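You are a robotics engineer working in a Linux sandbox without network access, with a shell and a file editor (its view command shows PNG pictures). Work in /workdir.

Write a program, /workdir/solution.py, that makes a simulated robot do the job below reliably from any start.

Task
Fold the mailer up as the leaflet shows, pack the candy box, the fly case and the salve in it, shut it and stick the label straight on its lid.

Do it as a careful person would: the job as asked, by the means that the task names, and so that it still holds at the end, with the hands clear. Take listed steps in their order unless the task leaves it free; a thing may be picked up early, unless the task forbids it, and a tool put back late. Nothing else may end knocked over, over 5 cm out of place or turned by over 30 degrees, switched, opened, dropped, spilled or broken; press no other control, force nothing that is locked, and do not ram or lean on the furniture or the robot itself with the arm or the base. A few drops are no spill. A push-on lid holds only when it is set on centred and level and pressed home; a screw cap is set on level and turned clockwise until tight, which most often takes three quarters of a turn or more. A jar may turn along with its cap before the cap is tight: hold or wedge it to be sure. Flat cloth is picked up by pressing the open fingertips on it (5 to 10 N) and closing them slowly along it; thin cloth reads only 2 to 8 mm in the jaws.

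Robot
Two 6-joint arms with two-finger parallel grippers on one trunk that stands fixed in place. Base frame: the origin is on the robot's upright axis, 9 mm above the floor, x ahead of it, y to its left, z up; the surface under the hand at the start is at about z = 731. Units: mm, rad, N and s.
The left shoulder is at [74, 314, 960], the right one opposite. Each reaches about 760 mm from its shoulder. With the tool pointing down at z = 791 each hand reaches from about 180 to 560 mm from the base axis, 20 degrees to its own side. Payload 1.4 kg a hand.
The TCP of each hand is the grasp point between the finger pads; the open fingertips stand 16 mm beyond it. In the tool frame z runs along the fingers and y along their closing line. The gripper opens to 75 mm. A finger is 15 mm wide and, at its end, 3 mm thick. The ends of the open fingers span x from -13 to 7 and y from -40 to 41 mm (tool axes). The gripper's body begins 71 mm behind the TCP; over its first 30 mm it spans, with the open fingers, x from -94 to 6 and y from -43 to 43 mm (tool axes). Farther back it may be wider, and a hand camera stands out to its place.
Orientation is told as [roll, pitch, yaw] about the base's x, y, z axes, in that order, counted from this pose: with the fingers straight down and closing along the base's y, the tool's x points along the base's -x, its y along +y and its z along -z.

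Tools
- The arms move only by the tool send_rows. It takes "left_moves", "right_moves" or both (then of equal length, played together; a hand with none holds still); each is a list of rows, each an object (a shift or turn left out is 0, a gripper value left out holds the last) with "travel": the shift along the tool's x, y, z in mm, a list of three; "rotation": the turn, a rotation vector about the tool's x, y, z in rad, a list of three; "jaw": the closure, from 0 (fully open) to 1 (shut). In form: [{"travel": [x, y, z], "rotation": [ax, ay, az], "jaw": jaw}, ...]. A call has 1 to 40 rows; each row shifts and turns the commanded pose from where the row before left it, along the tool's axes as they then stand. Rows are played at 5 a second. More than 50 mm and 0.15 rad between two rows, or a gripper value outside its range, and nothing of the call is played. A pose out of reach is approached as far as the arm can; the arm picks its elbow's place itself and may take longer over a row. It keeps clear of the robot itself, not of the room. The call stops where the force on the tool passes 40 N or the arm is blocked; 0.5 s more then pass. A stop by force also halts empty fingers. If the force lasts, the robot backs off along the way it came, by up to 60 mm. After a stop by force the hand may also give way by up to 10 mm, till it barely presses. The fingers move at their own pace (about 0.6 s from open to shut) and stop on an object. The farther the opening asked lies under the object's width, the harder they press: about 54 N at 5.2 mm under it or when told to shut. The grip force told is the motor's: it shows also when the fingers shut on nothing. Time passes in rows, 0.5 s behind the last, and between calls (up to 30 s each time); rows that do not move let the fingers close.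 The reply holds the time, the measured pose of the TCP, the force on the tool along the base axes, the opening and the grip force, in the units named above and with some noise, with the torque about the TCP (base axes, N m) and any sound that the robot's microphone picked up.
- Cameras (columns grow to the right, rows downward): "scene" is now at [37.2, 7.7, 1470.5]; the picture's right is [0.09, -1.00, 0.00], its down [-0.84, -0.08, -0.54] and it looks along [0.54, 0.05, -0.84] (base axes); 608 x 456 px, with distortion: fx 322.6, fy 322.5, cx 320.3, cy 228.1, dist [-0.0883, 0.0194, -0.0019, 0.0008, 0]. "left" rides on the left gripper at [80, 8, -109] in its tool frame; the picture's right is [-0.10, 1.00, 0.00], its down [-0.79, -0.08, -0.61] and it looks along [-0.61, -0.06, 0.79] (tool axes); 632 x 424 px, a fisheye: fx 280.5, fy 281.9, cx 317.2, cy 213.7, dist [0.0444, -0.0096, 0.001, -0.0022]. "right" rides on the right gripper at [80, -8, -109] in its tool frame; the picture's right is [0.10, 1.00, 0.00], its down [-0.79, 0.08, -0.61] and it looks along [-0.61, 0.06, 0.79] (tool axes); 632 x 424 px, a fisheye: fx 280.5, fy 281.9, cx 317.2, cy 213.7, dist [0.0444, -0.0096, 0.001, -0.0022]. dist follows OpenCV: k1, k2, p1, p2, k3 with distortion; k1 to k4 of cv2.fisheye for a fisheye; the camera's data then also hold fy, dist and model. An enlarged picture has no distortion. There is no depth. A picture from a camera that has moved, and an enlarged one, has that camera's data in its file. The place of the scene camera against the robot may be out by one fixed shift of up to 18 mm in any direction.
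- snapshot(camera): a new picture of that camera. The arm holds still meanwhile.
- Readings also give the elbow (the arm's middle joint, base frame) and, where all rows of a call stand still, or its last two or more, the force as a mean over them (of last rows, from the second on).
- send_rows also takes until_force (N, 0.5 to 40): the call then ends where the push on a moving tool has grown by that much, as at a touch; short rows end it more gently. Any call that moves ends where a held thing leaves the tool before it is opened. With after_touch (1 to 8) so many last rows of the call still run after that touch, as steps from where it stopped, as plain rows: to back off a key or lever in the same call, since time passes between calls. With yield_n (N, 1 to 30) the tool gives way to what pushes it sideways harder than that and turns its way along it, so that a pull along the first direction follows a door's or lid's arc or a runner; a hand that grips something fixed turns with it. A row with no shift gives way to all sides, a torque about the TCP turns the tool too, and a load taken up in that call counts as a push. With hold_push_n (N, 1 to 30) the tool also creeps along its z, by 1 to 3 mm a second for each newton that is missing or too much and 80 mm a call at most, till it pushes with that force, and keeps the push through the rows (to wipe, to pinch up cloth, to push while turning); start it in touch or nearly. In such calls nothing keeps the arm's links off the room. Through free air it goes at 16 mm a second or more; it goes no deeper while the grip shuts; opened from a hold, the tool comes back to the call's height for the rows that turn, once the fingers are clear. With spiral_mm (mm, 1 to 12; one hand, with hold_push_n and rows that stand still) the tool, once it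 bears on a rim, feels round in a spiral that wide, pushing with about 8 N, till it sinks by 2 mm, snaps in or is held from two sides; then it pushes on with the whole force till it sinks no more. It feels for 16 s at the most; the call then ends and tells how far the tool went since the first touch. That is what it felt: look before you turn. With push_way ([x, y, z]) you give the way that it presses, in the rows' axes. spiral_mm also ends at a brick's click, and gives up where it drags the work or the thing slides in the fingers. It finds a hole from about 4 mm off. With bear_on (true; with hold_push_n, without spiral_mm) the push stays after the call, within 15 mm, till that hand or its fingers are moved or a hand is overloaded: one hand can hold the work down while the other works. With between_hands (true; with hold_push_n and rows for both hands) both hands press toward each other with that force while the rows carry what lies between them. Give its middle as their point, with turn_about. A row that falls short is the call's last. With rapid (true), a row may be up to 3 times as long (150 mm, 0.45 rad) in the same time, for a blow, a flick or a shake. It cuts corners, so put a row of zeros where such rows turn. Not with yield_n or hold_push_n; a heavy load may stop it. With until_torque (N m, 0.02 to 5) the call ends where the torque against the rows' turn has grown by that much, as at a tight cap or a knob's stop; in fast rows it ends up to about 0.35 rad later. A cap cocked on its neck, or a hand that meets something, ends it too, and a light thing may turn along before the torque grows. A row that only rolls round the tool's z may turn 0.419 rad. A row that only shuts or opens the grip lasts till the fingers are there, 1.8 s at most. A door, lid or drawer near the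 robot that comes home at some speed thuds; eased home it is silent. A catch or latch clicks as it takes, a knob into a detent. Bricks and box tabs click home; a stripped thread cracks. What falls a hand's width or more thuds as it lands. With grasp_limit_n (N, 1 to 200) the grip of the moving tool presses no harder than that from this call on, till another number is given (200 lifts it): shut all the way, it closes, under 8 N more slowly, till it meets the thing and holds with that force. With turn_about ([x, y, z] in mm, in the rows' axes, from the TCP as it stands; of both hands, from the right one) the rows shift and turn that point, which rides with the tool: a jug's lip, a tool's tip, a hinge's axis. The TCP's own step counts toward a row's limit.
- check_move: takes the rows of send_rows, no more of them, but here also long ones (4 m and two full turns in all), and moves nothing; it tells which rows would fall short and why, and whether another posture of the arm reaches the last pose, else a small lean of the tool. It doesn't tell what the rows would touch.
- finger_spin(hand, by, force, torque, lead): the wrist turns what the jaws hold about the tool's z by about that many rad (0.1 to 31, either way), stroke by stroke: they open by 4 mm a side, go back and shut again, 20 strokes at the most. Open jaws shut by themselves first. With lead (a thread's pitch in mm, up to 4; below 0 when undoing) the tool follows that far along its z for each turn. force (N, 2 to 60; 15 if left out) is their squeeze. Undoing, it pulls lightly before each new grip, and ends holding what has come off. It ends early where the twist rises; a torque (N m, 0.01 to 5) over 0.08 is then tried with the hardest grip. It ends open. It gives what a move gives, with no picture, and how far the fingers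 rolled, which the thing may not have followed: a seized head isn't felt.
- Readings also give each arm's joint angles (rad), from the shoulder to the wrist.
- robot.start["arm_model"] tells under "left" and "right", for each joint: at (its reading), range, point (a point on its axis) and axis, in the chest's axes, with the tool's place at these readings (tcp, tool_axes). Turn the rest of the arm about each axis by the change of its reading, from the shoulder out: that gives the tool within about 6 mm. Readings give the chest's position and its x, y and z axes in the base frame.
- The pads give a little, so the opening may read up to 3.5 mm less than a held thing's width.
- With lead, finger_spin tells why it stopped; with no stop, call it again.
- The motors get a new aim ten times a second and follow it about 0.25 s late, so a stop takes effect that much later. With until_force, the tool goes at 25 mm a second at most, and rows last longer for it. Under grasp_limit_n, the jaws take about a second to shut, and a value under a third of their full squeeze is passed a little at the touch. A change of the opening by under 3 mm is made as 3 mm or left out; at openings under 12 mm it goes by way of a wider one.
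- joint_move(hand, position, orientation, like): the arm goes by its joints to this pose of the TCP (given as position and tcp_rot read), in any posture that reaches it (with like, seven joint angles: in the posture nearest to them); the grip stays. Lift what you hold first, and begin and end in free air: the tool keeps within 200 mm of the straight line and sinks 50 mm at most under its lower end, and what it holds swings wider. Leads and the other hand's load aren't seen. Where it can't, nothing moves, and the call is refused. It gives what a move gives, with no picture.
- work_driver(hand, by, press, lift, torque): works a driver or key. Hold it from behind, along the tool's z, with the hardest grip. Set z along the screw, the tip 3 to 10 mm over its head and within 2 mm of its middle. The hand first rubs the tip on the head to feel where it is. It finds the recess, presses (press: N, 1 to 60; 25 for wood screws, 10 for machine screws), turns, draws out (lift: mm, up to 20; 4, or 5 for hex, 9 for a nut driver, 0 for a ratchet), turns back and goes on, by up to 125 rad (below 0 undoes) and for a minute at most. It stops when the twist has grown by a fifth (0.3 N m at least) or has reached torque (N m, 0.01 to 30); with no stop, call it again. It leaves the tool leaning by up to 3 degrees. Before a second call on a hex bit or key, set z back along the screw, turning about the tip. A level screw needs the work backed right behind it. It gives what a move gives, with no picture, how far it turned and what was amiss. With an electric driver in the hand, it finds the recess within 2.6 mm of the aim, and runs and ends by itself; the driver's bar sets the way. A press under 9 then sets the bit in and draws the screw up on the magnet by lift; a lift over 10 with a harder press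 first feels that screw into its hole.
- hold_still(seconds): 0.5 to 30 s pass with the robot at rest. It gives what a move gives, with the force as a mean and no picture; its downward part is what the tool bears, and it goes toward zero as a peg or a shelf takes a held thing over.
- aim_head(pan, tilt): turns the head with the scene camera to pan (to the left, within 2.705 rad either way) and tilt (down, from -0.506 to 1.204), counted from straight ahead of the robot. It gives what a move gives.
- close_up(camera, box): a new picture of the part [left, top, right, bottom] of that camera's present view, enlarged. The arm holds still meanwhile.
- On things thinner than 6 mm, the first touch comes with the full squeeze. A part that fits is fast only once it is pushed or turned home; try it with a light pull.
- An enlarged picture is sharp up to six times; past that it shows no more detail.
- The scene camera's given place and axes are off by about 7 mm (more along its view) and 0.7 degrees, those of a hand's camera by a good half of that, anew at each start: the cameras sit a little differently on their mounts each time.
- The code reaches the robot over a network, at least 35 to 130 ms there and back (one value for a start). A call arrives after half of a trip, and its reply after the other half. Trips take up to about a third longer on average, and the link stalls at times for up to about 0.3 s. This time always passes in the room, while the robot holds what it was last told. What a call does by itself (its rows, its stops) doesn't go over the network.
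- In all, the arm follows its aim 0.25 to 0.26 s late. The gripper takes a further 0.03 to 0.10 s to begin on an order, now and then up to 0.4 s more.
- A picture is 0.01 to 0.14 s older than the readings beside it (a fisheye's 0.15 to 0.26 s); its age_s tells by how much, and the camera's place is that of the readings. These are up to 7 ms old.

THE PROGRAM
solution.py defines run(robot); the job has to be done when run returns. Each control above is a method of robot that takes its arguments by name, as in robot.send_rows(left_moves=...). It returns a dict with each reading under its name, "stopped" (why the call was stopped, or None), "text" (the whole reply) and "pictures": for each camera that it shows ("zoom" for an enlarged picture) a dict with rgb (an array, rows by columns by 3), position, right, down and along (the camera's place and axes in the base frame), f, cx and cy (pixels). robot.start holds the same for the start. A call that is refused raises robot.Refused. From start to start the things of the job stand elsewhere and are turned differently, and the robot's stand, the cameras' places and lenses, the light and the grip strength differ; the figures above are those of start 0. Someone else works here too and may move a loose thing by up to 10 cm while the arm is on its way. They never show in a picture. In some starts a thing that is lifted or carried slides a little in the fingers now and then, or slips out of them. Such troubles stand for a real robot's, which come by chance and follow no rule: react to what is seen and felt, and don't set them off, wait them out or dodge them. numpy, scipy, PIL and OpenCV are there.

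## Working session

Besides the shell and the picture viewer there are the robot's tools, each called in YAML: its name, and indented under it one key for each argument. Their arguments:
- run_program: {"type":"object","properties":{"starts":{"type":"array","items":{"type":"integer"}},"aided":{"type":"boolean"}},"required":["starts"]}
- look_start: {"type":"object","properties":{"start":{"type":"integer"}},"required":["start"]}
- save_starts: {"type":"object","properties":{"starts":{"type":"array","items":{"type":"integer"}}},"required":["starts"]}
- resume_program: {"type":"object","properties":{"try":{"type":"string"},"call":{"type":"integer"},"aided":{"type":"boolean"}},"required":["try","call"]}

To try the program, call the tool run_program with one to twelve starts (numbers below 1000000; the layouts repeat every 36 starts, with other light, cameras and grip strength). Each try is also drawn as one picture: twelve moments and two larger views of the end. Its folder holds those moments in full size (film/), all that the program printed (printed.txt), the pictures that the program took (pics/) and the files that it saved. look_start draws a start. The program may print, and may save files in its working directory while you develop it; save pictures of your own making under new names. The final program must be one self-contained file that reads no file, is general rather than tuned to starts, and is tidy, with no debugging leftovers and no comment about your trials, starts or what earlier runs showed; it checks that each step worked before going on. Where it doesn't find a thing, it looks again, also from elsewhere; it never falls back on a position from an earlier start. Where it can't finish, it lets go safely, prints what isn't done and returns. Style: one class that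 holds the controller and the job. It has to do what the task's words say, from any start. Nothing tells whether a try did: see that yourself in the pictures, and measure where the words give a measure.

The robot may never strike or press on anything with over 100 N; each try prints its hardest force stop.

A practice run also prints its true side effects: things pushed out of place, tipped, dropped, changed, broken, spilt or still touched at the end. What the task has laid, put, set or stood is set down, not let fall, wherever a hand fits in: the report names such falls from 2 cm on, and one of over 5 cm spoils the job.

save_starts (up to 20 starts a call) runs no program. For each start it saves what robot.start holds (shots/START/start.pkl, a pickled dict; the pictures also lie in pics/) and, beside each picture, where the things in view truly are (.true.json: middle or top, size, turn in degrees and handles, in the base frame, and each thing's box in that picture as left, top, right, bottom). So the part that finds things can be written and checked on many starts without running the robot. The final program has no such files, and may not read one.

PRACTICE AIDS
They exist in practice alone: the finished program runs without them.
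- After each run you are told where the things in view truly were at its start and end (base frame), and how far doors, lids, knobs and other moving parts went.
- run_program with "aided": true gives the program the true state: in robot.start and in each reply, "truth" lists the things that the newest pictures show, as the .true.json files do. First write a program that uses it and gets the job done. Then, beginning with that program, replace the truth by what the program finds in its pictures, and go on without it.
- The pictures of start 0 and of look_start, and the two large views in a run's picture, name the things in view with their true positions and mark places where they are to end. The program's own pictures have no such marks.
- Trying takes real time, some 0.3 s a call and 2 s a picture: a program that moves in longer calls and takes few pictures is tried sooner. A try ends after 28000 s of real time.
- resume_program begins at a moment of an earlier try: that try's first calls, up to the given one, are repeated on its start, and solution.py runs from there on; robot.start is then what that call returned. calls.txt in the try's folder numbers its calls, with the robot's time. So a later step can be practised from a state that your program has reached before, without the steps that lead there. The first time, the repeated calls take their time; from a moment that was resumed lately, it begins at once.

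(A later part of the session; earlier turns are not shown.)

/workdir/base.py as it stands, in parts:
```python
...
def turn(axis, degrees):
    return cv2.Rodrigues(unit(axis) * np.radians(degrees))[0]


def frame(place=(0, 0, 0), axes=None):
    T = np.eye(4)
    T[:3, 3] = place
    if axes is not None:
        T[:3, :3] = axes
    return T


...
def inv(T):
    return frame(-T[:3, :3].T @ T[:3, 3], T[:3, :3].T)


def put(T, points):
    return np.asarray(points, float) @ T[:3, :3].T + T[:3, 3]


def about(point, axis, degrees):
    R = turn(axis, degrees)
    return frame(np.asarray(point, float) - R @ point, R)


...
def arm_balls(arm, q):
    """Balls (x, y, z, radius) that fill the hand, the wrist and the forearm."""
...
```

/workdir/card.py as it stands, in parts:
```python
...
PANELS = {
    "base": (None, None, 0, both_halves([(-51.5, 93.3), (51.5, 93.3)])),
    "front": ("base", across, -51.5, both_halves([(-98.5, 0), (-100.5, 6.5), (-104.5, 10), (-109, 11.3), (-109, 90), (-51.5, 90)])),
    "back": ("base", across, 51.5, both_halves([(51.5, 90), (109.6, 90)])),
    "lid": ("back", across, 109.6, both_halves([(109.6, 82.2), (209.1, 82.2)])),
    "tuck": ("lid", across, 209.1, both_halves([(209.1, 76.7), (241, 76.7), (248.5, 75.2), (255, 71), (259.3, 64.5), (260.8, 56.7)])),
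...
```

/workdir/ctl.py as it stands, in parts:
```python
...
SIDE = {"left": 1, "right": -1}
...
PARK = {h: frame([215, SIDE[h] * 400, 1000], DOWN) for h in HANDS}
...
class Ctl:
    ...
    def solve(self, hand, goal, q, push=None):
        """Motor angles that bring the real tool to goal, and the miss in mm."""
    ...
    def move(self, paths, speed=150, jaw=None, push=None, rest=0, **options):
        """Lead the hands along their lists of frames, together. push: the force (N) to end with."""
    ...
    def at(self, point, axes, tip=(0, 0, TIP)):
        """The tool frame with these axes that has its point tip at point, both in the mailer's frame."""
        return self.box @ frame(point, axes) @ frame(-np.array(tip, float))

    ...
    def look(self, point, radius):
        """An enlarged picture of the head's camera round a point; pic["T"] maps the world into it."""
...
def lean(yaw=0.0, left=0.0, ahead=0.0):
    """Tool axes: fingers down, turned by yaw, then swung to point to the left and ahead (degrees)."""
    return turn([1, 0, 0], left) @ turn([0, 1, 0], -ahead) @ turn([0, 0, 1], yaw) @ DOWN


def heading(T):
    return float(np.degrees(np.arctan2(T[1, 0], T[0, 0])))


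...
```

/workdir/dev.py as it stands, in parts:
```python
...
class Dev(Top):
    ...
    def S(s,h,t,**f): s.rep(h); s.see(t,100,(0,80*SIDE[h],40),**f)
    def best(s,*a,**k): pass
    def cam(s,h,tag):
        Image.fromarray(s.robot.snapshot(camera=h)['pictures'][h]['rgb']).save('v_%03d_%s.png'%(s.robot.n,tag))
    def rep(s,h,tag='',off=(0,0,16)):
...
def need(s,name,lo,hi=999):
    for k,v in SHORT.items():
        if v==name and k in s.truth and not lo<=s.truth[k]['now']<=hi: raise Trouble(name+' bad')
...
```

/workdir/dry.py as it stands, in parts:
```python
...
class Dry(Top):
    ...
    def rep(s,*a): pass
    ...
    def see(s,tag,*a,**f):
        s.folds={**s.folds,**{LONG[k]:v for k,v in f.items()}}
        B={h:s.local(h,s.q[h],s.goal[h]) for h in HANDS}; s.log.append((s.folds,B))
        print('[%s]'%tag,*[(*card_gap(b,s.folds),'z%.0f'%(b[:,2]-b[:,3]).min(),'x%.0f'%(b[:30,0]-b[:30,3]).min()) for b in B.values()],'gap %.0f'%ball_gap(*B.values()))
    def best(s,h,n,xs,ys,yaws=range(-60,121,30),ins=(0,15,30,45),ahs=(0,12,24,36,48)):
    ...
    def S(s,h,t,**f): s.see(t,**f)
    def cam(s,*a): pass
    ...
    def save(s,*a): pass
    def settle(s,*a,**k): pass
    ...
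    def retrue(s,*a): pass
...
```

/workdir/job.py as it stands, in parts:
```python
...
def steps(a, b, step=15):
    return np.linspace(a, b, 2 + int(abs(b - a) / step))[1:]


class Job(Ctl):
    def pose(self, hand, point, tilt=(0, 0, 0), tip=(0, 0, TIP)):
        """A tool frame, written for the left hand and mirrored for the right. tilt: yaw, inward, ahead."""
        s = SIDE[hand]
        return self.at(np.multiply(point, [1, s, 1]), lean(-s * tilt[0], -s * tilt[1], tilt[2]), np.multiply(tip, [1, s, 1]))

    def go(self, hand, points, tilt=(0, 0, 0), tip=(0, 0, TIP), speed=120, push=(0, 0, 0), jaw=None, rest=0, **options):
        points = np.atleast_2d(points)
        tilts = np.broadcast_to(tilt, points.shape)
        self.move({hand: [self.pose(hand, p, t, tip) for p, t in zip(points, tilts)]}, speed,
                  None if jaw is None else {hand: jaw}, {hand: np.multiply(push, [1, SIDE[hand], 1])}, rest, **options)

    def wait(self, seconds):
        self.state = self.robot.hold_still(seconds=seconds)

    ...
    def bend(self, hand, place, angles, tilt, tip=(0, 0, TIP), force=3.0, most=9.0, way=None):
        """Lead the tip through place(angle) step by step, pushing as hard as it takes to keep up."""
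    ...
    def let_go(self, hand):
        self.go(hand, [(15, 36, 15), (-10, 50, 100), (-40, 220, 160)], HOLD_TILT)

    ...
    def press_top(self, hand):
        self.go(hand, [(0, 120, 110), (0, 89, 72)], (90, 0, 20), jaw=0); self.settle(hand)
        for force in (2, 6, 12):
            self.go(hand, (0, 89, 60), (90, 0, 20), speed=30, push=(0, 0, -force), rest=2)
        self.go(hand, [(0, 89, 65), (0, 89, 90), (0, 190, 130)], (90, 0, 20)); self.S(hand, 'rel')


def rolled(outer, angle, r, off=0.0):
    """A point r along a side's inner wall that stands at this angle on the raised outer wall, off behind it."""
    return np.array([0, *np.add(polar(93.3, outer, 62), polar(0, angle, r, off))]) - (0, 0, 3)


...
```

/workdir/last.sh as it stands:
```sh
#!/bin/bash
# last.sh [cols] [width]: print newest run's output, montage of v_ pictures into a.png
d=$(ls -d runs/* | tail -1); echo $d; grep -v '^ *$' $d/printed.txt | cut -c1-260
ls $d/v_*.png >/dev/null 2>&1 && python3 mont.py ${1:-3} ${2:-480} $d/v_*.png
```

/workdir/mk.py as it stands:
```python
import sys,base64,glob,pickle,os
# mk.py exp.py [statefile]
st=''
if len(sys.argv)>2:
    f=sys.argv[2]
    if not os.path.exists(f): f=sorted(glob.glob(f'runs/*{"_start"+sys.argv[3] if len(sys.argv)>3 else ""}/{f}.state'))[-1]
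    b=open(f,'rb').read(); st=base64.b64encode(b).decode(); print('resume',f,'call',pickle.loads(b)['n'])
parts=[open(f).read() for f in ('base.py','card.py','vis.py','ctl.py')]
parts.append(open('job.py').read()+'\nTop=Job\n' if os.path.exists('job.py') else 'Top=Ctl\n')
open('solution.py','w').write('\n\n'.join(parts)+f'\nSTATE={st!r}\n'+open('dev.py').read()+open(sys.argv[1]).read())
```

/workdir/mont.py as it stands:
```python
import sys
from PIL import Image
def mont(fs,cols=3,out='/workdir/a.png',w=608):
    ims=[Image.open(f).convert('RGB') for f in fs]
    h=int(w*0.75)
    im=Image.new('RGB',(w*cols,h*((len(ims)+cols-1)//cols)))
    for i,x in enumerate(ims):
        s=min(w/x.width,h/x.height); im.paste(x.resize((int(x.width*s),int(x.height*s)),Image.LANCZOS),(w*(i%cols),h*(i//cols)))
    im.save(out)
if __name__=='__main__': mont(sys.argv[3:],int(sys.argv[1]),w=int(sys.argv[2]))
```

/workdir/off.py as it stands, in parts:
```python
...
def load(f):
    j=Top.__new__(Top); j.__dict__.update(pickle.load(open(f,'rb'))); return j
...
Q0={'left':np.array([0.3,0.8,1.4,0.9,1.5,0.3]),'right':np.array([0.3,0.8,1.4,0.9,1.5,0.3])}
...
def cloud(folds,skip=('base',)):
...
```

View /workdir/a.png

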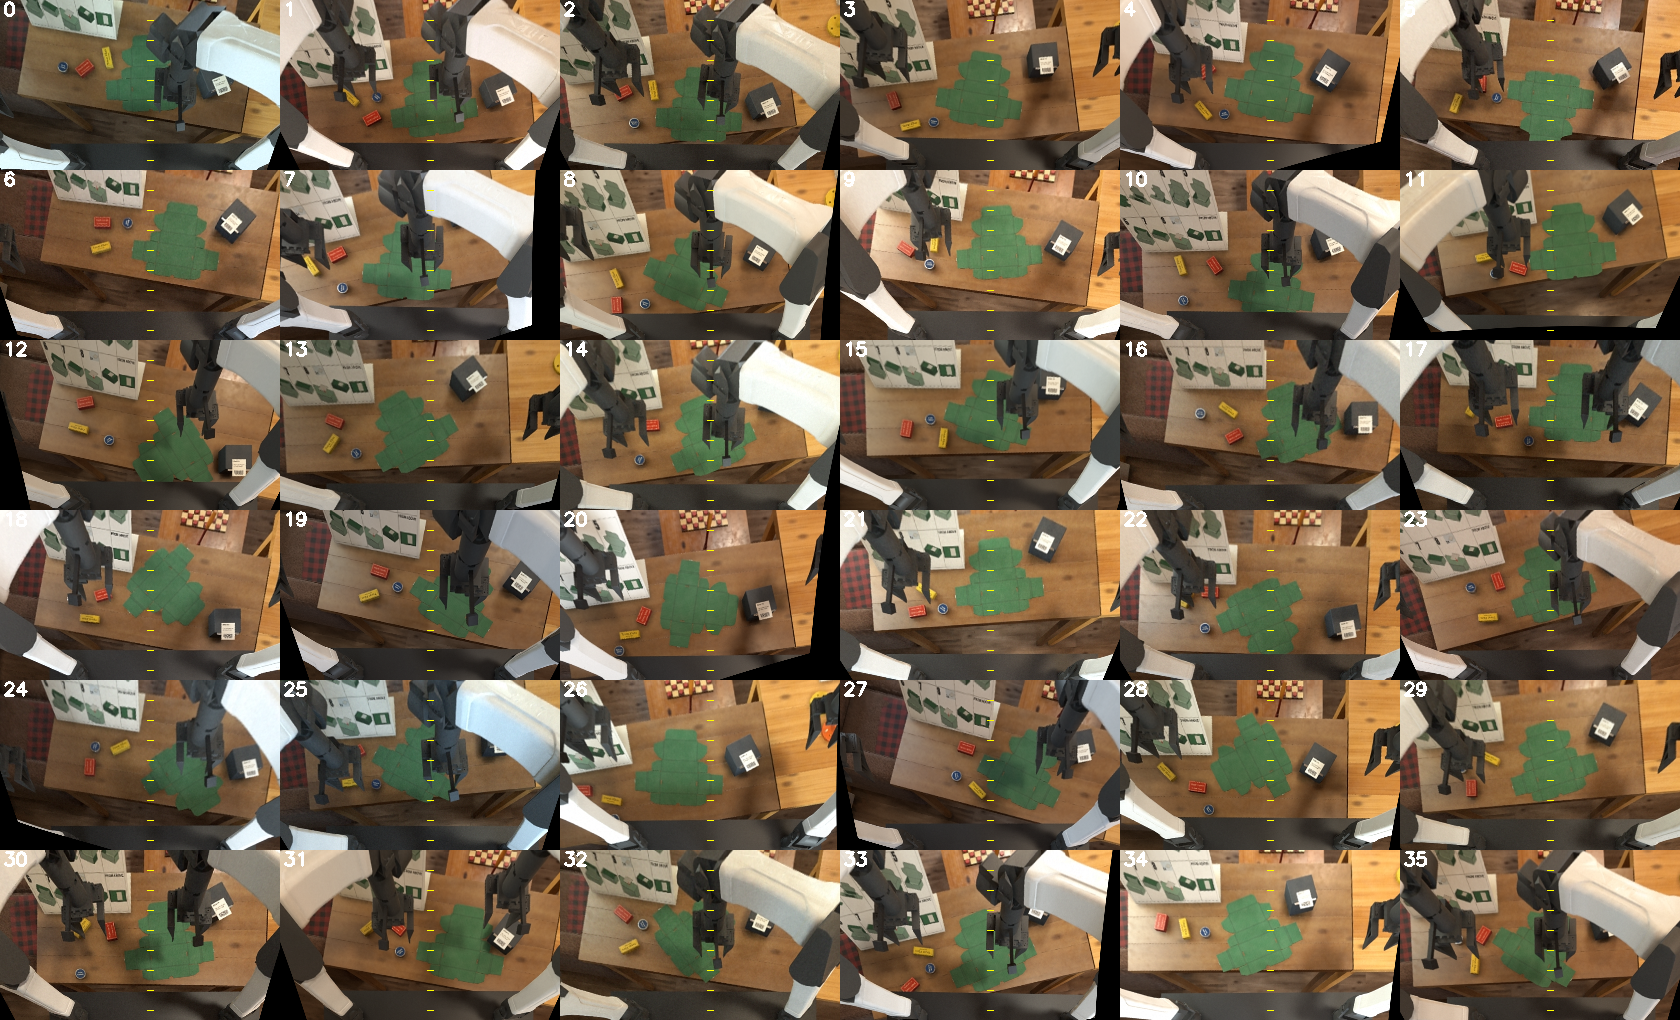

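```bash
cd /workdir && cat > t.py <<'E'
exec(open('off.py').read())
j=load('runs/062_start29/a.state'); print(j.box[:3,3],heading(j.box)); print(j.arm['left']['range'])
F={k:90 for k in PANELS}; F.update({'lid':0,'tuck':0,'left wing':0,'right wing':0,'back':88})
tree=cKDTree(cloud(F))
def clear(h,T,near=35):
    q,m=j.solve(h,j.box@T,Q0[h]); b=arm_balls(j.arm[h],q); b[:,:3]=put(inv(j.box),b[:,:3])
    g=tree.query(b[:,:3])[0]-b[:,3]; g[np.linalg.norm(b[:,:3]-T[:3,3],axis=1)<near]=99
    return ' --  ' if m>1 else '%3d/%2d'%(g.min(),g.argmin())
for name,p in (('candy',(3,-25,2)),('candy',(3,30,2)),('fly',(0,0,19))):
  print(name,p)
  for yaw,tau in ((-80,15),(0,0),(30,0),(60,0),(70,10),(90,10),(90,15),(90,20),(110,20)):
    print(yaw,tau,[clear('left',frame(p,turn([0,0,1],-yaw))@frame([-4,0,3],lean(0,tau*np.sign(yaw),l))@frame([-7,0,-16])) for l in (0,10,20,25,30,35,40)])
E
python3 t.py
```

```text
[447.06  -1.38 740.86] -1.206160052663819
[[-2.58  3.02]
 [-1.54  2.06]
 [ 0.03  3.05]
 [-1.54  1.54]
 [ 0.03  3.11]
 [-2.06  2.06]]
candy (3, -25, 2)
-80 15 [' --  ', ' --  ', ' --  ', ' --  ', ' --  ', ' --  ', ' --  ']
0 0 ['-27/ 0', '-25/52', ' -9/49', '  1/38', ' 12/38', ' 17/16', ' 11/16']
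30 0 ['-23/52', '-23/52', '-10/49', ' -8/40', '  0/40', '  9/40', ' 14/26']
60 0 ['-19/52', '-20/49', '-18/49', ' -8/49', ' -2/40', '  2/10', '  3/10']
70 10 [' -5/40', '  3/40', ' 12/40', ' 13/10', '  4/10', ' -1/10', '  0/10']
90 10 [' -4/22', ' 10/49', '  6/49', '  6/49', '  5/49', '  4/49', '  3/49']
90 15 [' -5/22', '  9/22', ' 16/25', ' 12/25', '  9/10', '  6/25', '  2/25']
90 20 [' -6/22', '  8/22', ' 13/25', '  9/25', '  5/25', '  2/25', ' -1/25']
110 20 ['  2/23', ' 10/22', ' 10/25', '  9/25', '  8/25', '  5/49', ' -3/49']
candy (3, 30, 2)
-80 15 [' -5/22', ' --  ', ' --  ', ' --  ', ' --  ', ' --  ', ' --  ']
0 0 ['-27/ 0', '-28/52', '-14/49', '  1/38', ' 12/38', ' 17/16', ' 11/16']
30 0 ['-23/51', '-25/52', '-14/49', ' -8/40', '  0/40', '  9/40', ' 13/28']
60 0 ['-36/52', '-29/49', '-22/49', '-12/49', ' -3/49', '  3/40', '  9/40']
70 10 ['-17/49', ' -5/49', '  7/49', ' 14/49', ' 14/25', ' 11/25', '  8/25']
90 10 ['  1/49', '  1/49', '  1/49', '  0/49', '  0/49', ' -1/49', ' -1/49']
90 15 [' 16/33', ' 17/25', ' 14/25', ' 12/25', '  9/25', '  6/25', '  1/25']
90 20 [' 13/33', ' 13/25', ' 11/25', '  8/25', '  5/25', '  2/25', ' -1/25']
110 20 ['  5/23', ' 11/22', ' 10/25', '  7/25', '  4/25', '  0/49', ' -2/49']
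fly (0, 0, 19)
-80 15 [' --  ', ' --  ', ' --  ', ' --  ', ' --  ', ' --  ', ' --  ']
0 0 ['-23/ 0', '-22/52', ' -5/39', '  4/38', ' 16/38', ' 25/15', ' 21/15']
30 0 ['-25/52', '-20/49', ' -8/40', ' -5/40', '  3/40', ' 12/40', ' 22/15']
60 0 ['-31/52', '-22/49', ' -8/40', ' -4/40', '  1/40', '  6/40', ' 12/40']
70 10 [' -2/40', '  5/49', ' 15/40', ' 20/40', ' 24/40', ' 28/40', ' 25/25']
90 10 [' 15/49', ' 10/49', ' 13/49', ' 13/49', ' 12/49', ' 11/49', '  8/49']
90 15 [' 24/22', ' 27/49', ' 30/49', ' 29/25', ' 27/25', ' 23/25', ' 19/25']
90 20 [' 23/23', ' 27/21', ' 27/20', ' 26/25', ' 23/25', ' 19/25', ' 15/25']
110 20 [' 12/21', ' 17/21', ' 20/20', ' 18/10', ' 14/10', '  8/49', ' -1/49']
```

```bash
cd /workdir && cat > t2.py <<'E'
import json,glob,numpy as np
R=[];L=[]
for s in range(36):
    th={}
    for f in glob.glob(f'shots/{s}/pics/*.true.json'):
        for t in json.load(open(f))['things']: th[t['name']]=t
    for n in ('candy box','fly case','salve'):
        if n in th:
            c=th[n]['centre']; R.append((round(np.hypot(c[0]-74,c[1]-314)),int(c[0]),int(c[1]),n[0],s))
    if 'label' in th:
        c=th['label']['centre']; L.append((int(c[0]),int(c[1]),int(th['label']['yaw'])+90,s))
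R.sort(); print(R[:14]); print(R[-12:]); print(sorted(L))
E
python3 t2.py
```

```text
[(155, 227, 289, 's', 28), (158, 232, 308, 's', 8), (164, 213, 401, 'c', 33), (186, 212, 439, 's', 20), (195, 251, 395, 'f', 3), (199, 270, 281, 's', 3), (200, 239, 427, 's', 10), (200, 271, 348, 's', 30), (201, 197, 473, 's', 26), (203, 226, 449, 'c', 8), (211, 282, 352, 's', 2), (227, 301, 304, 's', 33), (228, 289, 389, 'f', 20), (230, 303, 291, 'c', 1)]
[(490, 552, 206, 'f', 16), (490, 559, 244, 'c', 19), (498, 554, 446, 's', 0), (499, 572, 287, 's', 24), (505, 538, 513, 'c', 34), (505, 563, 441, 'c', 32), (506, 579, 344, 'c', 12), (520, 572, 164, 'f', 24), (526, 559, 110, 'c', 27), (533, 601, 231, 'f', 0), (554, 623, 238, 'c', 6), (580, 618, 113, 's', 6)]
[(237, -380, 0, 12), (260, -344, 0, 18), (275, -318, 11, 22), (338, -286, 24, 2), (371, -239, 13, 20), (383, -327, 23, 1), (399, -206, -30, 28), (405, -332, -37, 31), (425, -437, 12, 24), (427, -286, 22, 0), (431, -227, -31, 8), (434, -160, 27, 26), (438, -424, 0, 16), (467, -404, -36, 19), (468, -217, -32, 4), (469, -368, -35, 17), (474, -291, 22, 10), (475, -306, 31, 5), (478, -323, -30, 9), (483, -214, -22, 32), (484, -276, 16, 35), (490, -433, 12, 27), (517, -245, 7, 3), (524, -293, 29, 30), (534, -305, 3, 25), (549, -284, -11, 14), (551, -189, -22, 33), (567, -363, -42, 6), (574, -238, -28, 29), (585, -271, -3, 15), (593, -174, 14, 34), (599, -354, 51, 23), (607, -137, 25, 7), (622, -206, 37, 13), (627, -377, 41, 11), (658, -233, -26, 21)]
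```

```bash
cd /workdir && cat > e.py <<'E'
def item(j,name):
    if not hasattr(j.robot,'n'): c,yaw={'candy box':([336,391],1),'fly case':([482,298],-116),'salve':([434,437],-89)}[name]
    else:
        j.look([420,380,745],200); t={t['name']:t for t in j.last['truth']}[name]; c,yaw=t['centre'],t['yaw']
    return j.W@frame([*c[:2],-1.5],turn([0,0,1],yaw))
def grip(l): return frame([-4 if l>0 else 0,0,3],lean(0,0,l))@frame([-7 if l>0 else 3,0,-16])
def exp(j):
    L,R='left','right'
    j.go(R,(0,90,38),(0,0,28),speed=30,push=(0,0,-1),rest=1)
    j.go(R,(0,90,38),(0,0,28),jaw=40,rest=3,grasp_limit_n=200)
    j.go(R,[(0,88,80),(0,120,110)],(0,0,28)); j.let_go(L); j.S(R,'away',F=90,B=88,Lo=90,Lt=90,Li=90,Ro=90,Rt=90,Ri=90,Lfe=90,Lbe=90,Rfe=90,Rbe=90)
    j.retrue(); j.press_top(R); j.move({R:PARK[R]},220)
    for name,w,p in (('candy box',48,(3,-18,1.5)),('salve',49,(3,50,1.5)),('fly case',36,(3,8,18.5))):
        I=item(j,name); best=[]
        for a in (range(0,360,30) if name=='salve' else (0,180)):
            G=I@frame(axes=turn([0,0,1],a))@grip(10); q,m=j.solve(L,G,np.array([0.,0.8,1.4,0.9,1.5,0.]))
            best.append((m>1,abs(q[5]),a,G))
        G=min(best,key=lambda b:b[:3])[3]; up=lambda z,T: frame([0,0,z])@T
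        j.move({L:[up(140,G),up(30,G)]},180,jaw={L:w+22}); j.settle(L); j.cam(L,'over')
        j.move({L:G},50); j.move({},jaw={L:0},rest=4,grasp_limit_n=12); j.rep(L)
        P=j.box@frame(p,turn([0,0,1],-90))@frame([0,0,w/2*np.sin(np.radians(15))],turn([1,0,0],15))@grip(10)
        j.move({L:[up(120,G),frame([-45,60,110])@P,frame([-18,0,70])@P,frame([-4,0,20])@P]},150); j.settle(L); j.S(L,'over')
        j.move({L:P},40,push={L:(0,0,-1)}); j.S(L,'set')
        j.move({},jaw={L:w+12},rest=3,grasp_limit_n=200)
        j.move({L:[frame([-18,0,70])@P,frame([-50,60,120])@P,frame([-60,200,130])@P]},150); j.see('packed',100,(0,0,30)); print(j.truth[name])
    j.save('a')
    j.retrue()
    def clamp(h):
        j.go(h,[(-30,160,130),(-10,92,80),(0,90,36)],(0,0,28),jaw=40)
        j.go(h,(0,90,36),(0,0,28),jaw=0,rest=3); j.go(h,(0,90,36),(0,0,28),push=(0,0,-12))
    def unclamp(h):
        j.go(h,(0,90,36),(0,0,28)); j.go(h,(0,90,36),(0,0,28),jaw=30,rest=2)
        j.go(h,[(-20,92,75),(-60,180,130)],(0,0,28))
    clamp(R)
    def tuck(t,y=52): return j.box@about([57,0,158],[0,-1,0],t)@inv(j.box)@j.pose(L,(58,y,196+(y-52)*0.17),(90,80,0))
    j.move({L:[tuck(0,170),tuck(0,100)]},150,jaw={L:50}); j.settle(L); j.see('side',130,(40,40,130))
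    j.move({L:tuck(0)},80); j.move({},jaw={L:0},rest=3); j.rep(L); j.see('pinch',130,(40,40,130))
    for t in (45,90,130,160):
        j.move({L:[tuck(a) for a in np.linspace(t-30,t,3)]},100); j.rep(L); j.see('t',130,(40,40,130),tuck=t)
    j.wait(8); j.see('t',130,(40,40,130))
    j.move({L:[tuck(a) for a in (140,120,95)]},100); j.move({},jaw={L:30},rest=2)
    j.move({L:tuck(95,170)},100); j.see('rel',130,(40,40,130),tuck=95)
    j.save('b')
E
python3 dry.py e.py runs/062_start29/a.state; python3 mk.py e.py runs/062_start29/a.state
```

```text
[away] (138, 'left wing', 15, 'z182', 'x-205') (29, 'tuck', 36, 'z134', 'x-159') gap 268
[rel] (138, 'left wing', 15, 'z182', 'x-205') (60, 'tuck', 33, 'z147', 'x-95') gap 294
resume runs/062_start29/a.state call 492Traceback (most recent call last):
  File "/workdir/dry.py", line 38, in <module>
    exec(open(sys.argv[1]).read()); exp(j); print('time',j.rows/5)
                                    ~~~^^^
  File "<string>", line 14, in exp
  File "<string>", line 4, in item
  File "<string>", line 164, in look
KeyError: 'zoom'
```

```bash
cd /workdir && sed -i "s/if not hasattr(j.robot,'n'):/if hasattr(j,'log'):/; s/print(j.truth\[name\])/print(j.truth.get(name))/" e.py; python3 dry.py e.py runs/062_start29/a.state; python3 mk.py e.py runs/062_start29/a.state
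```

```text
[away] (138, 'left wing', 15, 'z182', 'x-205') (29, 'tuck', 36, 'z134', 'x-159') gap 268
[rel] (138, 'left wing', 15, 'z182', 'x-205') (60, 'tuck', 33, 'z147', 'x-95') gap 294
[over] (29, 'right top', 17, 'z54', 'x-83') (355, 'right wing', 36, 'z262', 'x-330') gap 281
[set] (16, 'right top', 18, 'z33', 'x-80') (355, 'right wing', 36, 'z262', 'x-330') gap 290
[packed] (119, 'tuck', 36, 'z163', 'x-144') (355, 'right wing', 36, 'z262', 'x-330') gap 433
None
[over] (27, 'tuck', 45, 'z54', 'x-83') (355, 'right wing', 36, 'z262', 'x-330') gap 348
[set] (17, 'tuck', 45, 'z33', 'x-80') (355, 'right wing', 36, 'z262', 'x-330') gap 356
[packed] (152, 'tuck', 36, 'z164', 'x-144') (355, 'right wing', 36, 'z262', 'x-330') gap 469
None
[over] (35, 'front', 15, 'z69', 'x-83') (355, 'right wing', 36, 'z262', 'x-330') gap 302
[set] (24, 'tuck', 45, 'z49', 'x-80') (355, 'right wing', 36, 'z262', 'x-330') gap 310
[packed] (135, 'tuck', 36, 'z179', 'x-144') (355, 'right wing', 36, 'z262', 'x-330') gap 448
None
   gap 99 reach 55
[side] (50, 'tuck', 15, 'z123', 'x12') (-2, 'right outer', 11, 'z57', 'x-162') gap 141
[pinch] (4, 'tuck', 11, 'z115', 'x12') (-2, 'right outer', 11, 'z57', 'x-162') gap 96
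[t] (4, 'tuck', 11, 'z122', 'x-57') (-2, 'right outer', 11, 'z57', 'x-162') gap 91
   gap 87 reach 44
[t] (20, 'tuck', 18, 'z87', 'x-90') (-11, 'tuck', 36, 'z57', 'x-162') gap 97
   gap 99 reach 200
[t] (-10, 'base', 12, 'z-37', 'x-99') (-2, 'right outer', 11, 'z57', 'x-162') gap 153
   gap 99 reach 239
[t] (28, 'base', 14, 'z-101', 'x-51') (-2, 'right outer', 11, 'z57', 'x-162') gap 172
[t] (28, 'base', 14, 'z-101', 'x-51') (-2, 'right outer', 11, 'z57', 'x-162') gap 172
   gap 99 reach 233
   gap 99 reach 68
   gap 99 reach 102
[rel] (65, 'left wing', 11, 'z72', 'x-112') (-13, 'tuck', 36, 'z57', 'x-162') gap 221
time 105.2
resume runs/062_start29/a.state call 492
```

```bash
cd /workdir && cat > t.py <<'E'
exec(open('off.py').read())
j=load('runs/062_start29/a.state'); L='left'
for yaw,inw,y,z in ((90,80,52,196),(90,65,52,190),(90,50,52,185),(90,35,52,185),(90,15,52,185),(-90,50,52,190),(-90,65,52,195)):
    print(yaw,inw)
    for t in (0,45,90,120,140,160):
        T=j.box@about([57,0,158],[0,-1,0],t)@inv(j.box)@j.pose(L,(58,y,z),(yaw,inw,0))
        q,m=j.solve(L,T,Q0[L]); print('  ',t,'%.0f'%m,q[3:].round(1),end='')
    print()
E
python3 t.py
```

```text
90 80
   0 0 [ 0.1  0.2 -0.8]   45 0 [-0.8  0.3 -1.1]   90 44 [-1.5  0.3 -1.5]   120 508 [-1.5  0.1  2.1]   140 239 [1.5 0.  0.9]   160 438 [-1.4  0.1  2.1]
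90 65
   0 0 [ 0.6  0.5 -1. ]   45 0 [-0.5  0.6 -1.2]   90 87 [-1.5  0.7 -1.5]   120 211 [1.5 0.  2.1]   140 198 [1.5 0.  2.1]   160 458 [ 1.5  0.  -0.7]
90 50
   0 0 [ 0.9  0.7 -1.1]   45 0 [-0.4  1.  -1.2]   90 116 [-1.5  1.1 -1.5]   120 486 [-1.5  1.1 -1.7]   140 661 [ 1.4  0.1 -1.4]   160 663 [ 1.4  0.1 -1.7]
90 35
   0 0 [ 1.1  1.  -1.1]   45 0 [-0.2  1.3 -1.1]   90 109 [-1.5  1.6 -1.5]   120 545 [-1.5  1.5 -1.8]   140 580 [-1.5  3.1 -0.1]   160 659 [ 1.5  0.1 -1.7]
90 15
   0 405 [ 1.5  1.3 -1. ]   45 0 [ 0.   1.8 -1. ]   90 50 [-1.5  2.1 -1.5]   120 533 [-1.5  1.9 -1.9]   140 788 [-1.5  0.   2.1]   160 816 [-1.5  0.   2.1]
-90 50
   0 0 [0.8 0.7 1.9]   45 0 [-0.4  0.8  1.8]   90 45 [-1.5  0.9  1.6]   120 251 [-1.5  0.9  1.5]   140 370 [-1.5  0.8  1.5]   160 476 [-1.5  0.7  1.4]
-90 65
   0 0 [0.6 0.4 1.9]   45 0 [-0.5  0.5  1.8]   90 6 [-1.5  0.6  1.6]   120 141 [-1.5  0.5  1.5]   140 212 [-1.5  0.5  1.4]   160 265 [-1.5  0.5  1.4]
```

```bash
cd /workdir && python3 - <<'E'
s=open('e.py').read()
s=s[:s.index('    clamp(R)')]+'''    clamp(L); h=R; V=lambda t,**f:(j.rep(h),j.see(t,130,(40,40*SIDE[h],130),**f))
    def tuck(t,y=52): return j.box@about([57,0,158],[0,-1,0],t)@inv(j.box)@j.pose(h,(58,y,192+(y-52)*0.17),(90,80,0))
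    j.move({h:[tuck(0,150),tuck(0,100)]},150,jaw={h:50}); j.settle(h); V('side')
    j.move({h:tuck(0)},80); j.move({},jaw={h:0},rest=3); V('pinch')
    for t in (32,65):
        j.move({h:[tuck(a) for a in np.linspace(t-20,t,3)]},100); V('t',tuck=t)
    j.move({},jaw={h:60},rest=2)
    A=(inv(j.box)@tuck(65))[:3,:3]
    def edge(t,y=52): return j.at(put(about([57,0,158],[0,-1,0],t),(58.5,y*SIDE[h],192)),A,(7,30*SIDE[h],16))
    for t in (70,100,130,160):
        j.move({h:[edge(t-15),edge(t)]},70,push={h:turn([0,-1,0],t)@[-3.5,0,0]}); V('p',tuck=t)
    j.wait(8); V('held')
    j.move({h:[edge(a) for a in (140,120,100,80)]+[edge(80,150)]},100); V('rel',tuck=95)
    j.save('b')
'''
open('e.py','w').write(s)
E
python3 dry.py e.py runs/062_start29/a.state | tail -14; python3 mk.py e.py runs/062_start29/a.state
```

```text
[pinch] (-2, 'left outer', 11, 'z57', 'x-162') (2, 'tuck', 11, 'z111', 'x12') gap 94
[t] (-2, 'left outer', 11, 'z57', 'x-162') (2, 'tuck', 11, 'z115', 'x-33') gap 87
[t] (-2, 'left outer', 11, 'z57', 'x-162') (2, 'tuck', 11, 'z127', 'x-74') gap 95
[p] (-2, 'left outer', 11, 'z57', 'x-162') (23, 'tuck', 11, 'z99', 'x-95') gap 109
   gap 96 reach 7
[p] (-13, 'tuck', 33, 'z57', 'x-162') (22, 'tuck', 11, 'z76', 'x-97') gap 112
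   gap 99 reach 17
[p] (-2, 'left outer', 11, 'z57', 'x-162') (25, 'tuck', 11, 'z52', 'x-90') gap 114
   gap 99 reach 16
[p] (-2, 'left outer', 11, 'z57', 'x-162') (22, 'tuck', 11, 'z47', 'x-76') gap 116
[held] (-2, 'left outer', 11, 'z57', 'x-162') (22, 'tuck', 11, 'z47', 'x-76') gap 116
   gap 94 reach 17
[rel] (-13, 'tuck', 33, 'z57', 'x-162') (71, 'right wing', 11, 'z95', 'x-96') gap 198
time 103.0
resume runs/062_start29/a.state call 492
```

resume_program:
  try: "062_start29"
  call: 492
  aided: true

```text
start 29: the program ran to its end; ended at 827 s after 98 calls; force stops 0; side effects: gift mailer left side is still touched; gift mailer left inner is still touched; picture: runs/063_start29/film.png
truly, at the start (base frame, mm): mailer middle [408.0, -18.0, 734.0], turned -73.0 degrees; candy box middle [336.0, 391.0, 741.0], turned 1.0 degrees; mailer inside top [412.0, -16.0, 735.0], turned -73.0 degrees; fly case middle [482.0, 298.0, 741.0], turned -116.0 degrees; salve middle [434.0, 437.0, 741.0], turned -89.0 degrees; label middle [574.0, -238.0, 807.0], turned -118.0 degrees; mailer left inner wall middle [354.0, 161.0, 734.0], turned to -0.0 degrees (shut 90.0, open 0.0); mailer left wall top middle [363.0, 131.0, 734.0], turned to -0.0 degrees (shut 90.0, open 0.0); mailer left outer wall middle [372.0, 100.0, 734.0], turned to -0.0 degrees (shut 90.0, open 0.0); mailer left front ear middle [300.0, 67.0, 734.0], turned to -0.0 degrees (shut 90.0, open 0.0); mailer left back ear middle [451.0, 113.0, 734.0], turned to 0.0 degrees (shut 90.0, open 0.0); mailer left lid wing middle [531.0, 128.0, 734.0], turned to 0.0 degrees (shut 90.0, open 0.0); mailer right front ear middle [365.0, -148.0, 734.0], turned to -0.0 degrees (shut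 90.0, open 0.0); mailer right inner wall middle [462.0, -196.0, 734.0], turned to -0.0 degrees (shut 90.0, open 0.0); mailer right wall top middle [453.0, -166.0, 734.0], turned to -0.0 degrees (shut 90.0, open 0.0); mailer front wall middle [331.0, -41.0, 734.0], turned to 0.0 degrees (shut 90.0, open 0.0)
truly, at the end (base frame, mm): mailer middle [421.0, 1.0, 734.0], turned -92.0 degrees; candy box middle [432.0, -17.0, 744.0], turned -92.0 degrees; mailer inside top [425.0, 1.0, 735.0], turned -92.0 degrees; fly case middle [429.0, 11.0, 761.0], turned 88.0 degrees; salve middle [435.0, 51.0, 744.0], turned 149.0 degrees; label middle [574.0, -238.0, 807.0], turned -118.0 degrees; mailer left wall top middle [424.0, 91.0, 792.0], turned to 87.2 degrees (shut 90.0, open 0.0); mailer left inner wall middle [424.0, 88.0, 764.0], turned to 93.3 degrees (shut 90.0, open 0.0); mailer left outer wall middle [424.0, 95.0, 763.0], turned to 89.6 degrees (shut 90.0, open 0.0); mailer left front ear middle [395.0, 92.0, 761.0], turned to 89.4 degrees (shut 90.0, open 0.0); mailer right lid wing middle [470.0, -103.0, 842.0], turned to -1.3 degrees (shut 90.0, open 0.0); mailer left lid wing middle [476.0, 103.0, 842.0], turned to 0.1 degrees (shut 90.0, open 0.0); mailer front wall middle [370.0, 3.0, 762.0], turned to 89.4 degrees (shut 90.0, open 0.0); mailer right wall top middle [419.0, -89.0, 792.0], turned to 86.5 degrees (shut 90.0, open 0.0); mailer back wall middle [473.0, 0.0, 763.0], turned to 89.3 degrees (shut 90.0, open 0.0); mailer lid middle [473.0, 0.0, 842.0], turned to 1.4 degrees (shut 90.0, open 0.0)
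truly, parts that move: mailer left inner wall turns from 90 (shut) to 0 (open) degrees: -0 at the start, -0 to 93.4 on the way, 93.3 at the end; mailer left wall top turns from 90 (shut) to 0 (open) degrees: -0 at the start, -0 to 87.3 on the way, 87.2 at the end; mailer left outer wall turns from 90 (shut) to 0 (open) degrees: -0 at the start, -0 to 89.8 on the way, 89.6 at the end; mailer left front ear turns from 90 (shut) to 0 (open) degrees: -0 at the start, -0 to 89.5 on the way, 89.4 at the end; mailer left back ear turns from 90 (shut) to 0 (open) degrees: 0 at the start, 0 to 0 on the way, 0 at the end; mailer left lid wing turns from 90 (shut) to 0 (open) degrees: 0 at the start, 0 to 0.1 on the way, 0.1 at the end; mailer right front ear turns from 90 (shut) to 0 (open) degrees: -0 at the start, -0 to 90 on the way, 89.4 at the end; mailer right inner wall turns from 90 (shut) to 0 (open) degrees: -0 at the start, -0 to 108.9 on the way, 92.8 at the end
```

```bash
cd /workdir && ./last.sh 6 270
```

```text
runs/063_start29
 R 1,121,110 err 1,1,-0 F 2,-2,-1 w 39.6 g0 [away] 690 yaw=-2
[true] 690 
 R -1,190,130 err -1,0,-0 F 3,-2,-0 w 0.0 g41 [rel] 700 Lfe=89 Rt=87 Ri=93
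 L -108,387,2 err -1,0,-1 F 0,0,1 w 47.2 g15  L -5,-21,30 err -3,1,-2 F -1,1,-2 w 47.2 g15 [over] 721 
 L 1,-20,11 err -1,1,-1 F -2,2,2 w 47.2 g15 [set] 723 x=425
[packed] 728 x=422
{'name': 'candy box', 'centre': [433.0, -17.0, 744.0], 'size': [80.0, 48.0, 17.0], 'yaw': -92.0, 'tilt': 0, 'foot_top_z': [735.0, 752.0]}
 L -12,438,2 err -1,1,-0 F -0,0,1 w 47.9 g17  L -3,48,32 err -1,1,0 F 1,-2,-0 w 47.9 g17 [over] 748 
 L -2,49,10 err -4,2,-2 F -4,2,2 w 47.9 g17 [set] 750 
[packed] 754 
{'name': 'salve', 'centre': [435.0, 52.0, 744.0], 'size': [49.0, 49.0, 17.0], 'yaw': 149.0, 'tilt': 0, 'foot_top_z': [735.0, 752.0]}
 L 40,302,1 err -0,0,-1 F 2,-1,3 w 35.6 g12  L -4,7,45 err -2,2,-2 F 3,-2,-2 w 35.6 g12 [over] 779 
 L -2,9,27 err -4,4,-1 F -0,1,2 w 35.6 g13 [set] 780 
[packed] 785 
{'name': 'fly case', 'centre': [429.0, 11.0, 761.0], 'size': [95.0, 36.0, 17.0], 'yaw': 88.0, 'tilt': 0, 'foot_top_z': [752.0, 769.0]}
SAVED a call 560
[true] 785 
 R 57,100,199 err -1,0,-2 F 4,1,0 w 49.7 g0 [side] 800 y=2
 R 56,52,189 err -2,0,-3 F -0,1,1 w 2.2 g60 [pinch] 804 lid=-3 tuck=3
 R 35,53,187 err -5,1,-1 F 1,-0,2 w 2.2 g60 [t] 806 lid=1 tuck=28
 R 27,53,174 err 1,1,0 F 3,-2,1 w 2.2 g60 [t] 808 lid=-2 tuck=67
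 R 16,52,158 err 9,1,11 F 4,-1,5 w 60.5 g2 [p] 812 lid=2 tuck=51
   gap 96 reach 17
 R 10,54,130 err 6,3,1 F -2,2,10 w 60.8 g4 [p] 813 lid=1 tuck=69
   gap 99 reach 28
 R 18,51,116 err 7,0,3 F -4,0,11 w 60.8 g4 [p] 814 tuck=74
   gap 99 reach 27
 R 34,51,111 err 9,-0,9 F -3,-0,9 w 60.5 g3 [p] 815 lid=-1 tuck=76
 R 33,50,111 err 8,-0,9 F -3,-1,9 w 60.5 g3 [held] 824 
   gap 95 reach 28
 R 4,148,140 err -1,-1,-1 F -1,-2,-4 w 60.1 g0 [rel] 827 lid=1
SAVED b call 590
```

View /workdir/a.png

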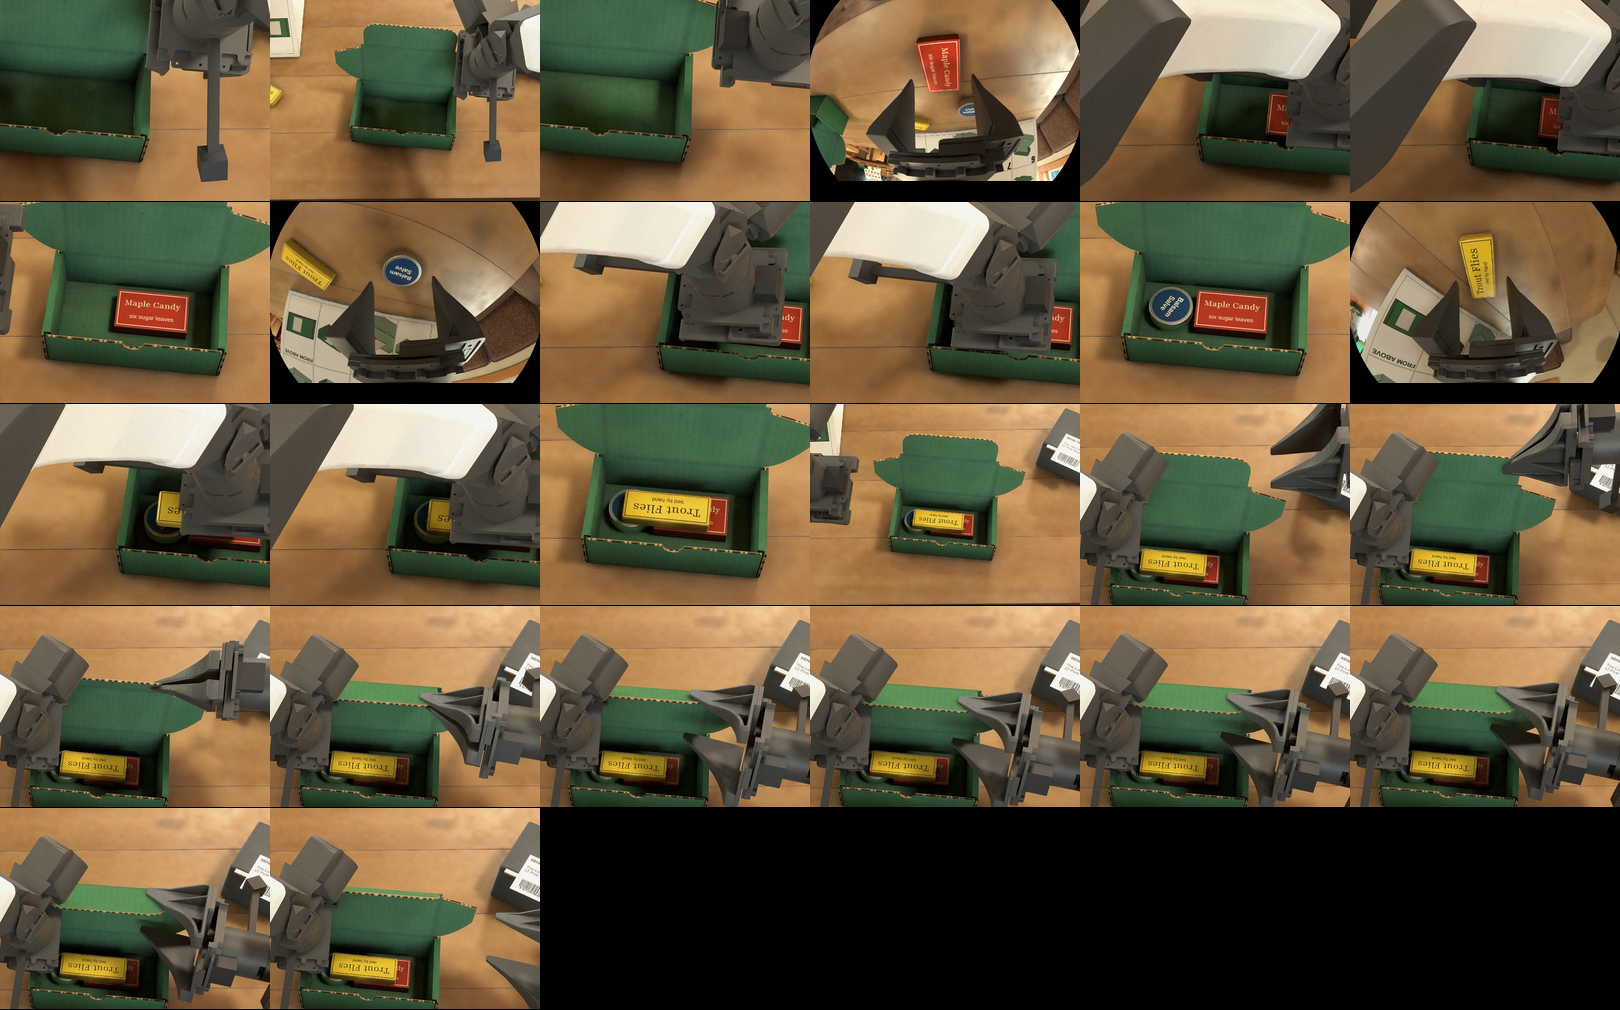

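```bash
cd /workdir; cat >> job.py <<'E'
CLAMP_TILT = (0, 0, 50)
E
python3 - <<'E'
s=open('/workdir/job.py').read()
s=s.replace('''

def rolled(''','''
    def clamp(self, hand):
        self.go(hand, [(-70, 150, 120), (-45, 92, 85), (-18, 90, 43)], CLAMP_TILT, jaw=40)
        self.go(hand, (-18, 90, 43), CLAMP_TILT, jaw=0, rest=3)
        self.go(hand, (-18, 90, 43), CLAMP_TILT, push=(0, 0, -14))

    def unclamp(self, hand):
        self.go(hand, (-18, 90, 43), CLAMP_TILT)
        self.go(hand, (-18, 90, 43), CLAMP_TILT, jaw=30, rest=2)
        self.go(hand, [(-45, 92, 85), (-80, 190, 130)], CLAMP_TILT)

    def fold_wing(self, hand, angle=156):
        def arc(e):
            c, s = np.cos(np.radians(e)), np.sin(np.radians(e))
            return np.array([55 - 35 * s + 5 * c, 82.2 + 35 * c + 8 * s, 108])

        def tilt(e):
            return 90, 50, np.interp(e, [0, 60], [5, 20])
        self.go(hand, [(20, 180, 150), (78, 160, 140), (75, 117, 108)], tilt(0), jaw=0); self.V(hand, 'behind')
        for angles, force, most in (([0, 20, 40, 60], 1, 5), (steps(60, angle, 24), 1.5, 4)):
            self.bend(hand, arc, angles, [tilt(e) for e in angles], force=force, most=most); self.V(hand, 'wing')
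        self.wait(6); self.V(hand, 'wing')
        self.go(hand, [(15, 55, 110), (-6, 80, 112), (-10, 150, 150)], tilt(150)); self.V(hand, 'rel')


def rolled(''')
open('/workdir/job.py','w').write(s)
s=open('/workdir/dev.py').read()
s=s.replace("    def best(","    def V(s,h,t,**f): s.rep(h); s.see(t,130,(20,40*SIDE[h],100),**f)\n    def best(")
open('/workdir/dev.py','w').write(s)
s=open('/workdir/dry.py').read()
s=s.replace("    def cam(","    V=S\n    def cam(")
open('/workdir/dry.py','w').write(s)
E
cat > e.py <<'E'
def exp(j):
    L,R='left','right'
    j.retrue(); j.see('s',F=90,B=88,Lo=90,Lt=90,Li=90,Ro=90,Rt=90,Ri=90,Lfe=90,Lbe=90,Rfe=90,Rbe=90)
    j.clamp(R); j.fold_wing(L); j.need('Lw',80); j.unclamp(R); j.retrue(); j.see('s',Lw=92)
    j.clamp(L); j.fold_wing(R); j.need('Rw',80); j.see('s',Rw=92)
    j.save('a'); j.retrue()
    h=R; T=(90,45,0)
    def tuck(t,d=0): return j.box@about([57,0,158],[0,-1,0],t)@inv(j.box)@j.pose(h,(58,40+d,184+d),T)
    j.move({h:[j.pose(h,(0,130,220),T),tuck(0,40)]},150,jaw={h:50}); j.V(h,'side')
    j.move({h:tuck(0)},80); j.move({},jaw={h:0},rest=3); j.V(h,'pinch')
    j.move({h:[tuck(a) for a in steps(0,62)]},100,rest=15); j.V(h,'t',tuck=62)
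    j.move({h:[tuck(a) for a in (45,30)]},100); j.move({},jaw={h:50},rest=2)
    j.move({h:tuck(30,40)},100); j.V(h,'rel',tuck=30)
    def top(t,r=36): return put(about([57,0,158],[0,-1,0],t),(58.5,35,158+r))
    T=(90,35,0)
    j.go(h,top(30)+(-5,15,40),T,(7,25,16),jaw=50); j.V(h,'above')
    for t,w in ((45,50),(70,50),(95,50),(120,44),(135,32)):
        j.go(h,top(t),T,(7,w/2,16),60,(0,0,-3),jaw=w); j.V(h,'p',tuck=t)
    for w in (24,18,15):
        j.go(h,(57.5,35,128),T,(7,-w/2,16),60,(0,0,-1),jaw=w,rest=2); j.V(h,'sq',tuck=155)
    j.wait(4); j.V(h,'held')
    j.go(h,(45,35,131),T,(7,0,16),60,jaw=40)
    j.go(h,[(45,45,170),(20,120,200)],T,(7,0,16),80); j.V(h,'rel',tuck=92)
    j.save('b')
E
python3 dry.py e.py runs/063_start29/a.state | cut -c1-120; python3 mk.py e.py runs/063_start29/a.state
```

```text
[s] (137, 'tuck', 36, 'z179', 'x-147') (355, 'right wing', 36, 'z262', 'x-323') gap 449
[behind] (8, 'left wing', 15, 'z108', 'x21') (-4, 'right outer', 11, 'z42', 'x-201') gap 176
[wing] (28, 'left wing', 15, 'z103', 'x-68') (-4, 'right outer', 11, 'z42', 'x-201') gap 126
[wing] (19, 'lid', 15, 'z103', 'x-59') (-4, 'right outer', 11, 'z42', 'x-201') gap 82
[wing] (19, 'lid', 15, 'z103', 'x-59') (-4, 'right outer', 11, 'z42', 'x-201') gap 82
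[rel] (84, 'left wing', 15, 'z145', 'x-105') (-4, 'right outer', 11, 'z42', 'x-201') gap 163
[s] (83, 'left wing', 15, 'z145', 'x-105') (137, 'right outer', 11, 'z130', 'x-258') gap 282
[behind] (-4, 'left outer', 11, 'z42', 'x-201') (8, 'right wing', 15, 'z108', 'x21') gap 176
[wing] (-4, 'left outer', 11, 'z42', 'x-201') (28, 'right wing', 15, 'z103', 'x-68') gap 127
[wing] (-4, 'left outer', 11, 'z42', 'x-201') (19, 'lid', 15, 'z103', 'x-59') gap 82
[wing] (-4, 'left outer', 11, 'z42', 'x-201') (19, 'lid', 15, 'z103', 'x-59') gap 82
[rel] (-4, 'left outer', 11, 'z42', 'x-201') (84, 'right wing', 15, 'z145', 'x-105') gap 163
[s] (-4, 'left outer', 11, 'z42', 'x-201') (83, 'right wing', 15, 'z145', 'x-105') gap 163
[side] (-4, 'left outer', 11, 'z42', 'x-201') (46, 'tuck', 15, 'z238', 'x12') gap 159
[pinch] (-4, 'left outer', 11, 'z42', 'x-201') (-6, 'tuck', 11, 'z198', 'x12') gap 121
[t] (-4, 'left outer', 11, 'z42', 'x-201') (-7, 'tuck', 11, 'z161', 'x-140') gap 54
[rel] (-4, 'left outer', 11, 'z42', 'x-201') (46, 'tuck', 15, 'z225', 'x-88') gap 111
[above] (-4, 'left outer', 11, 'z42', 'x-201') (56, 'tuck', 11, 'z257', 'x-36') gap 98
[p] (-4, 'left outer', 11, 'z42', 'x-201') (17, 'tuck', 11, 'z210', 'x-39') gap 72
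[p] (-4, 'left outer', 11, 'z42', 'x-201') (21, 'tuck', 11, 'z197', 'x-48') gap 60
[p] (-4, 'left outer', 11, 'z42', 'x-201') (27, 'tuck', 11, 'z182', 'x-50') gap 50
[p] (-4, 'left outer', 11, 'z42', 'x-201') (31, 'tuck', 11, 'z167', 'x-43') gap 48
[p] (-4, 'left outer', 11, 'z42', 'x-201') (27, 'tuck', 11, 'z159', 'x-32') gap 54
[sq] (-4, 'left outer', 11, 'z42', 'x-201') (3, 'lid', 11, 'z154', 'x23') gap 97
[sq] (-4, 'left outer', 11, 'z42', 'x-201') (0, 'lid', 11, 'z154', 'x20') gap 94
[sq] (-4, 'left outer', 11, 'z42', 'x-201') (-1, 'lid', 11, 'z154', 'x19') gap 93
[held] (-4, 'left outer', 11, 'z42', 'x-201') (-1, 'lid', 11, 'z154', 'x19') gap 93
[rel] (-4, 'left outer', 11, 'z42', 'x-201') (80, 'tuck', 15, 'z227', 'x-26') gap 146
time 75.6
resume runs/063_start29/a.state call 560
```

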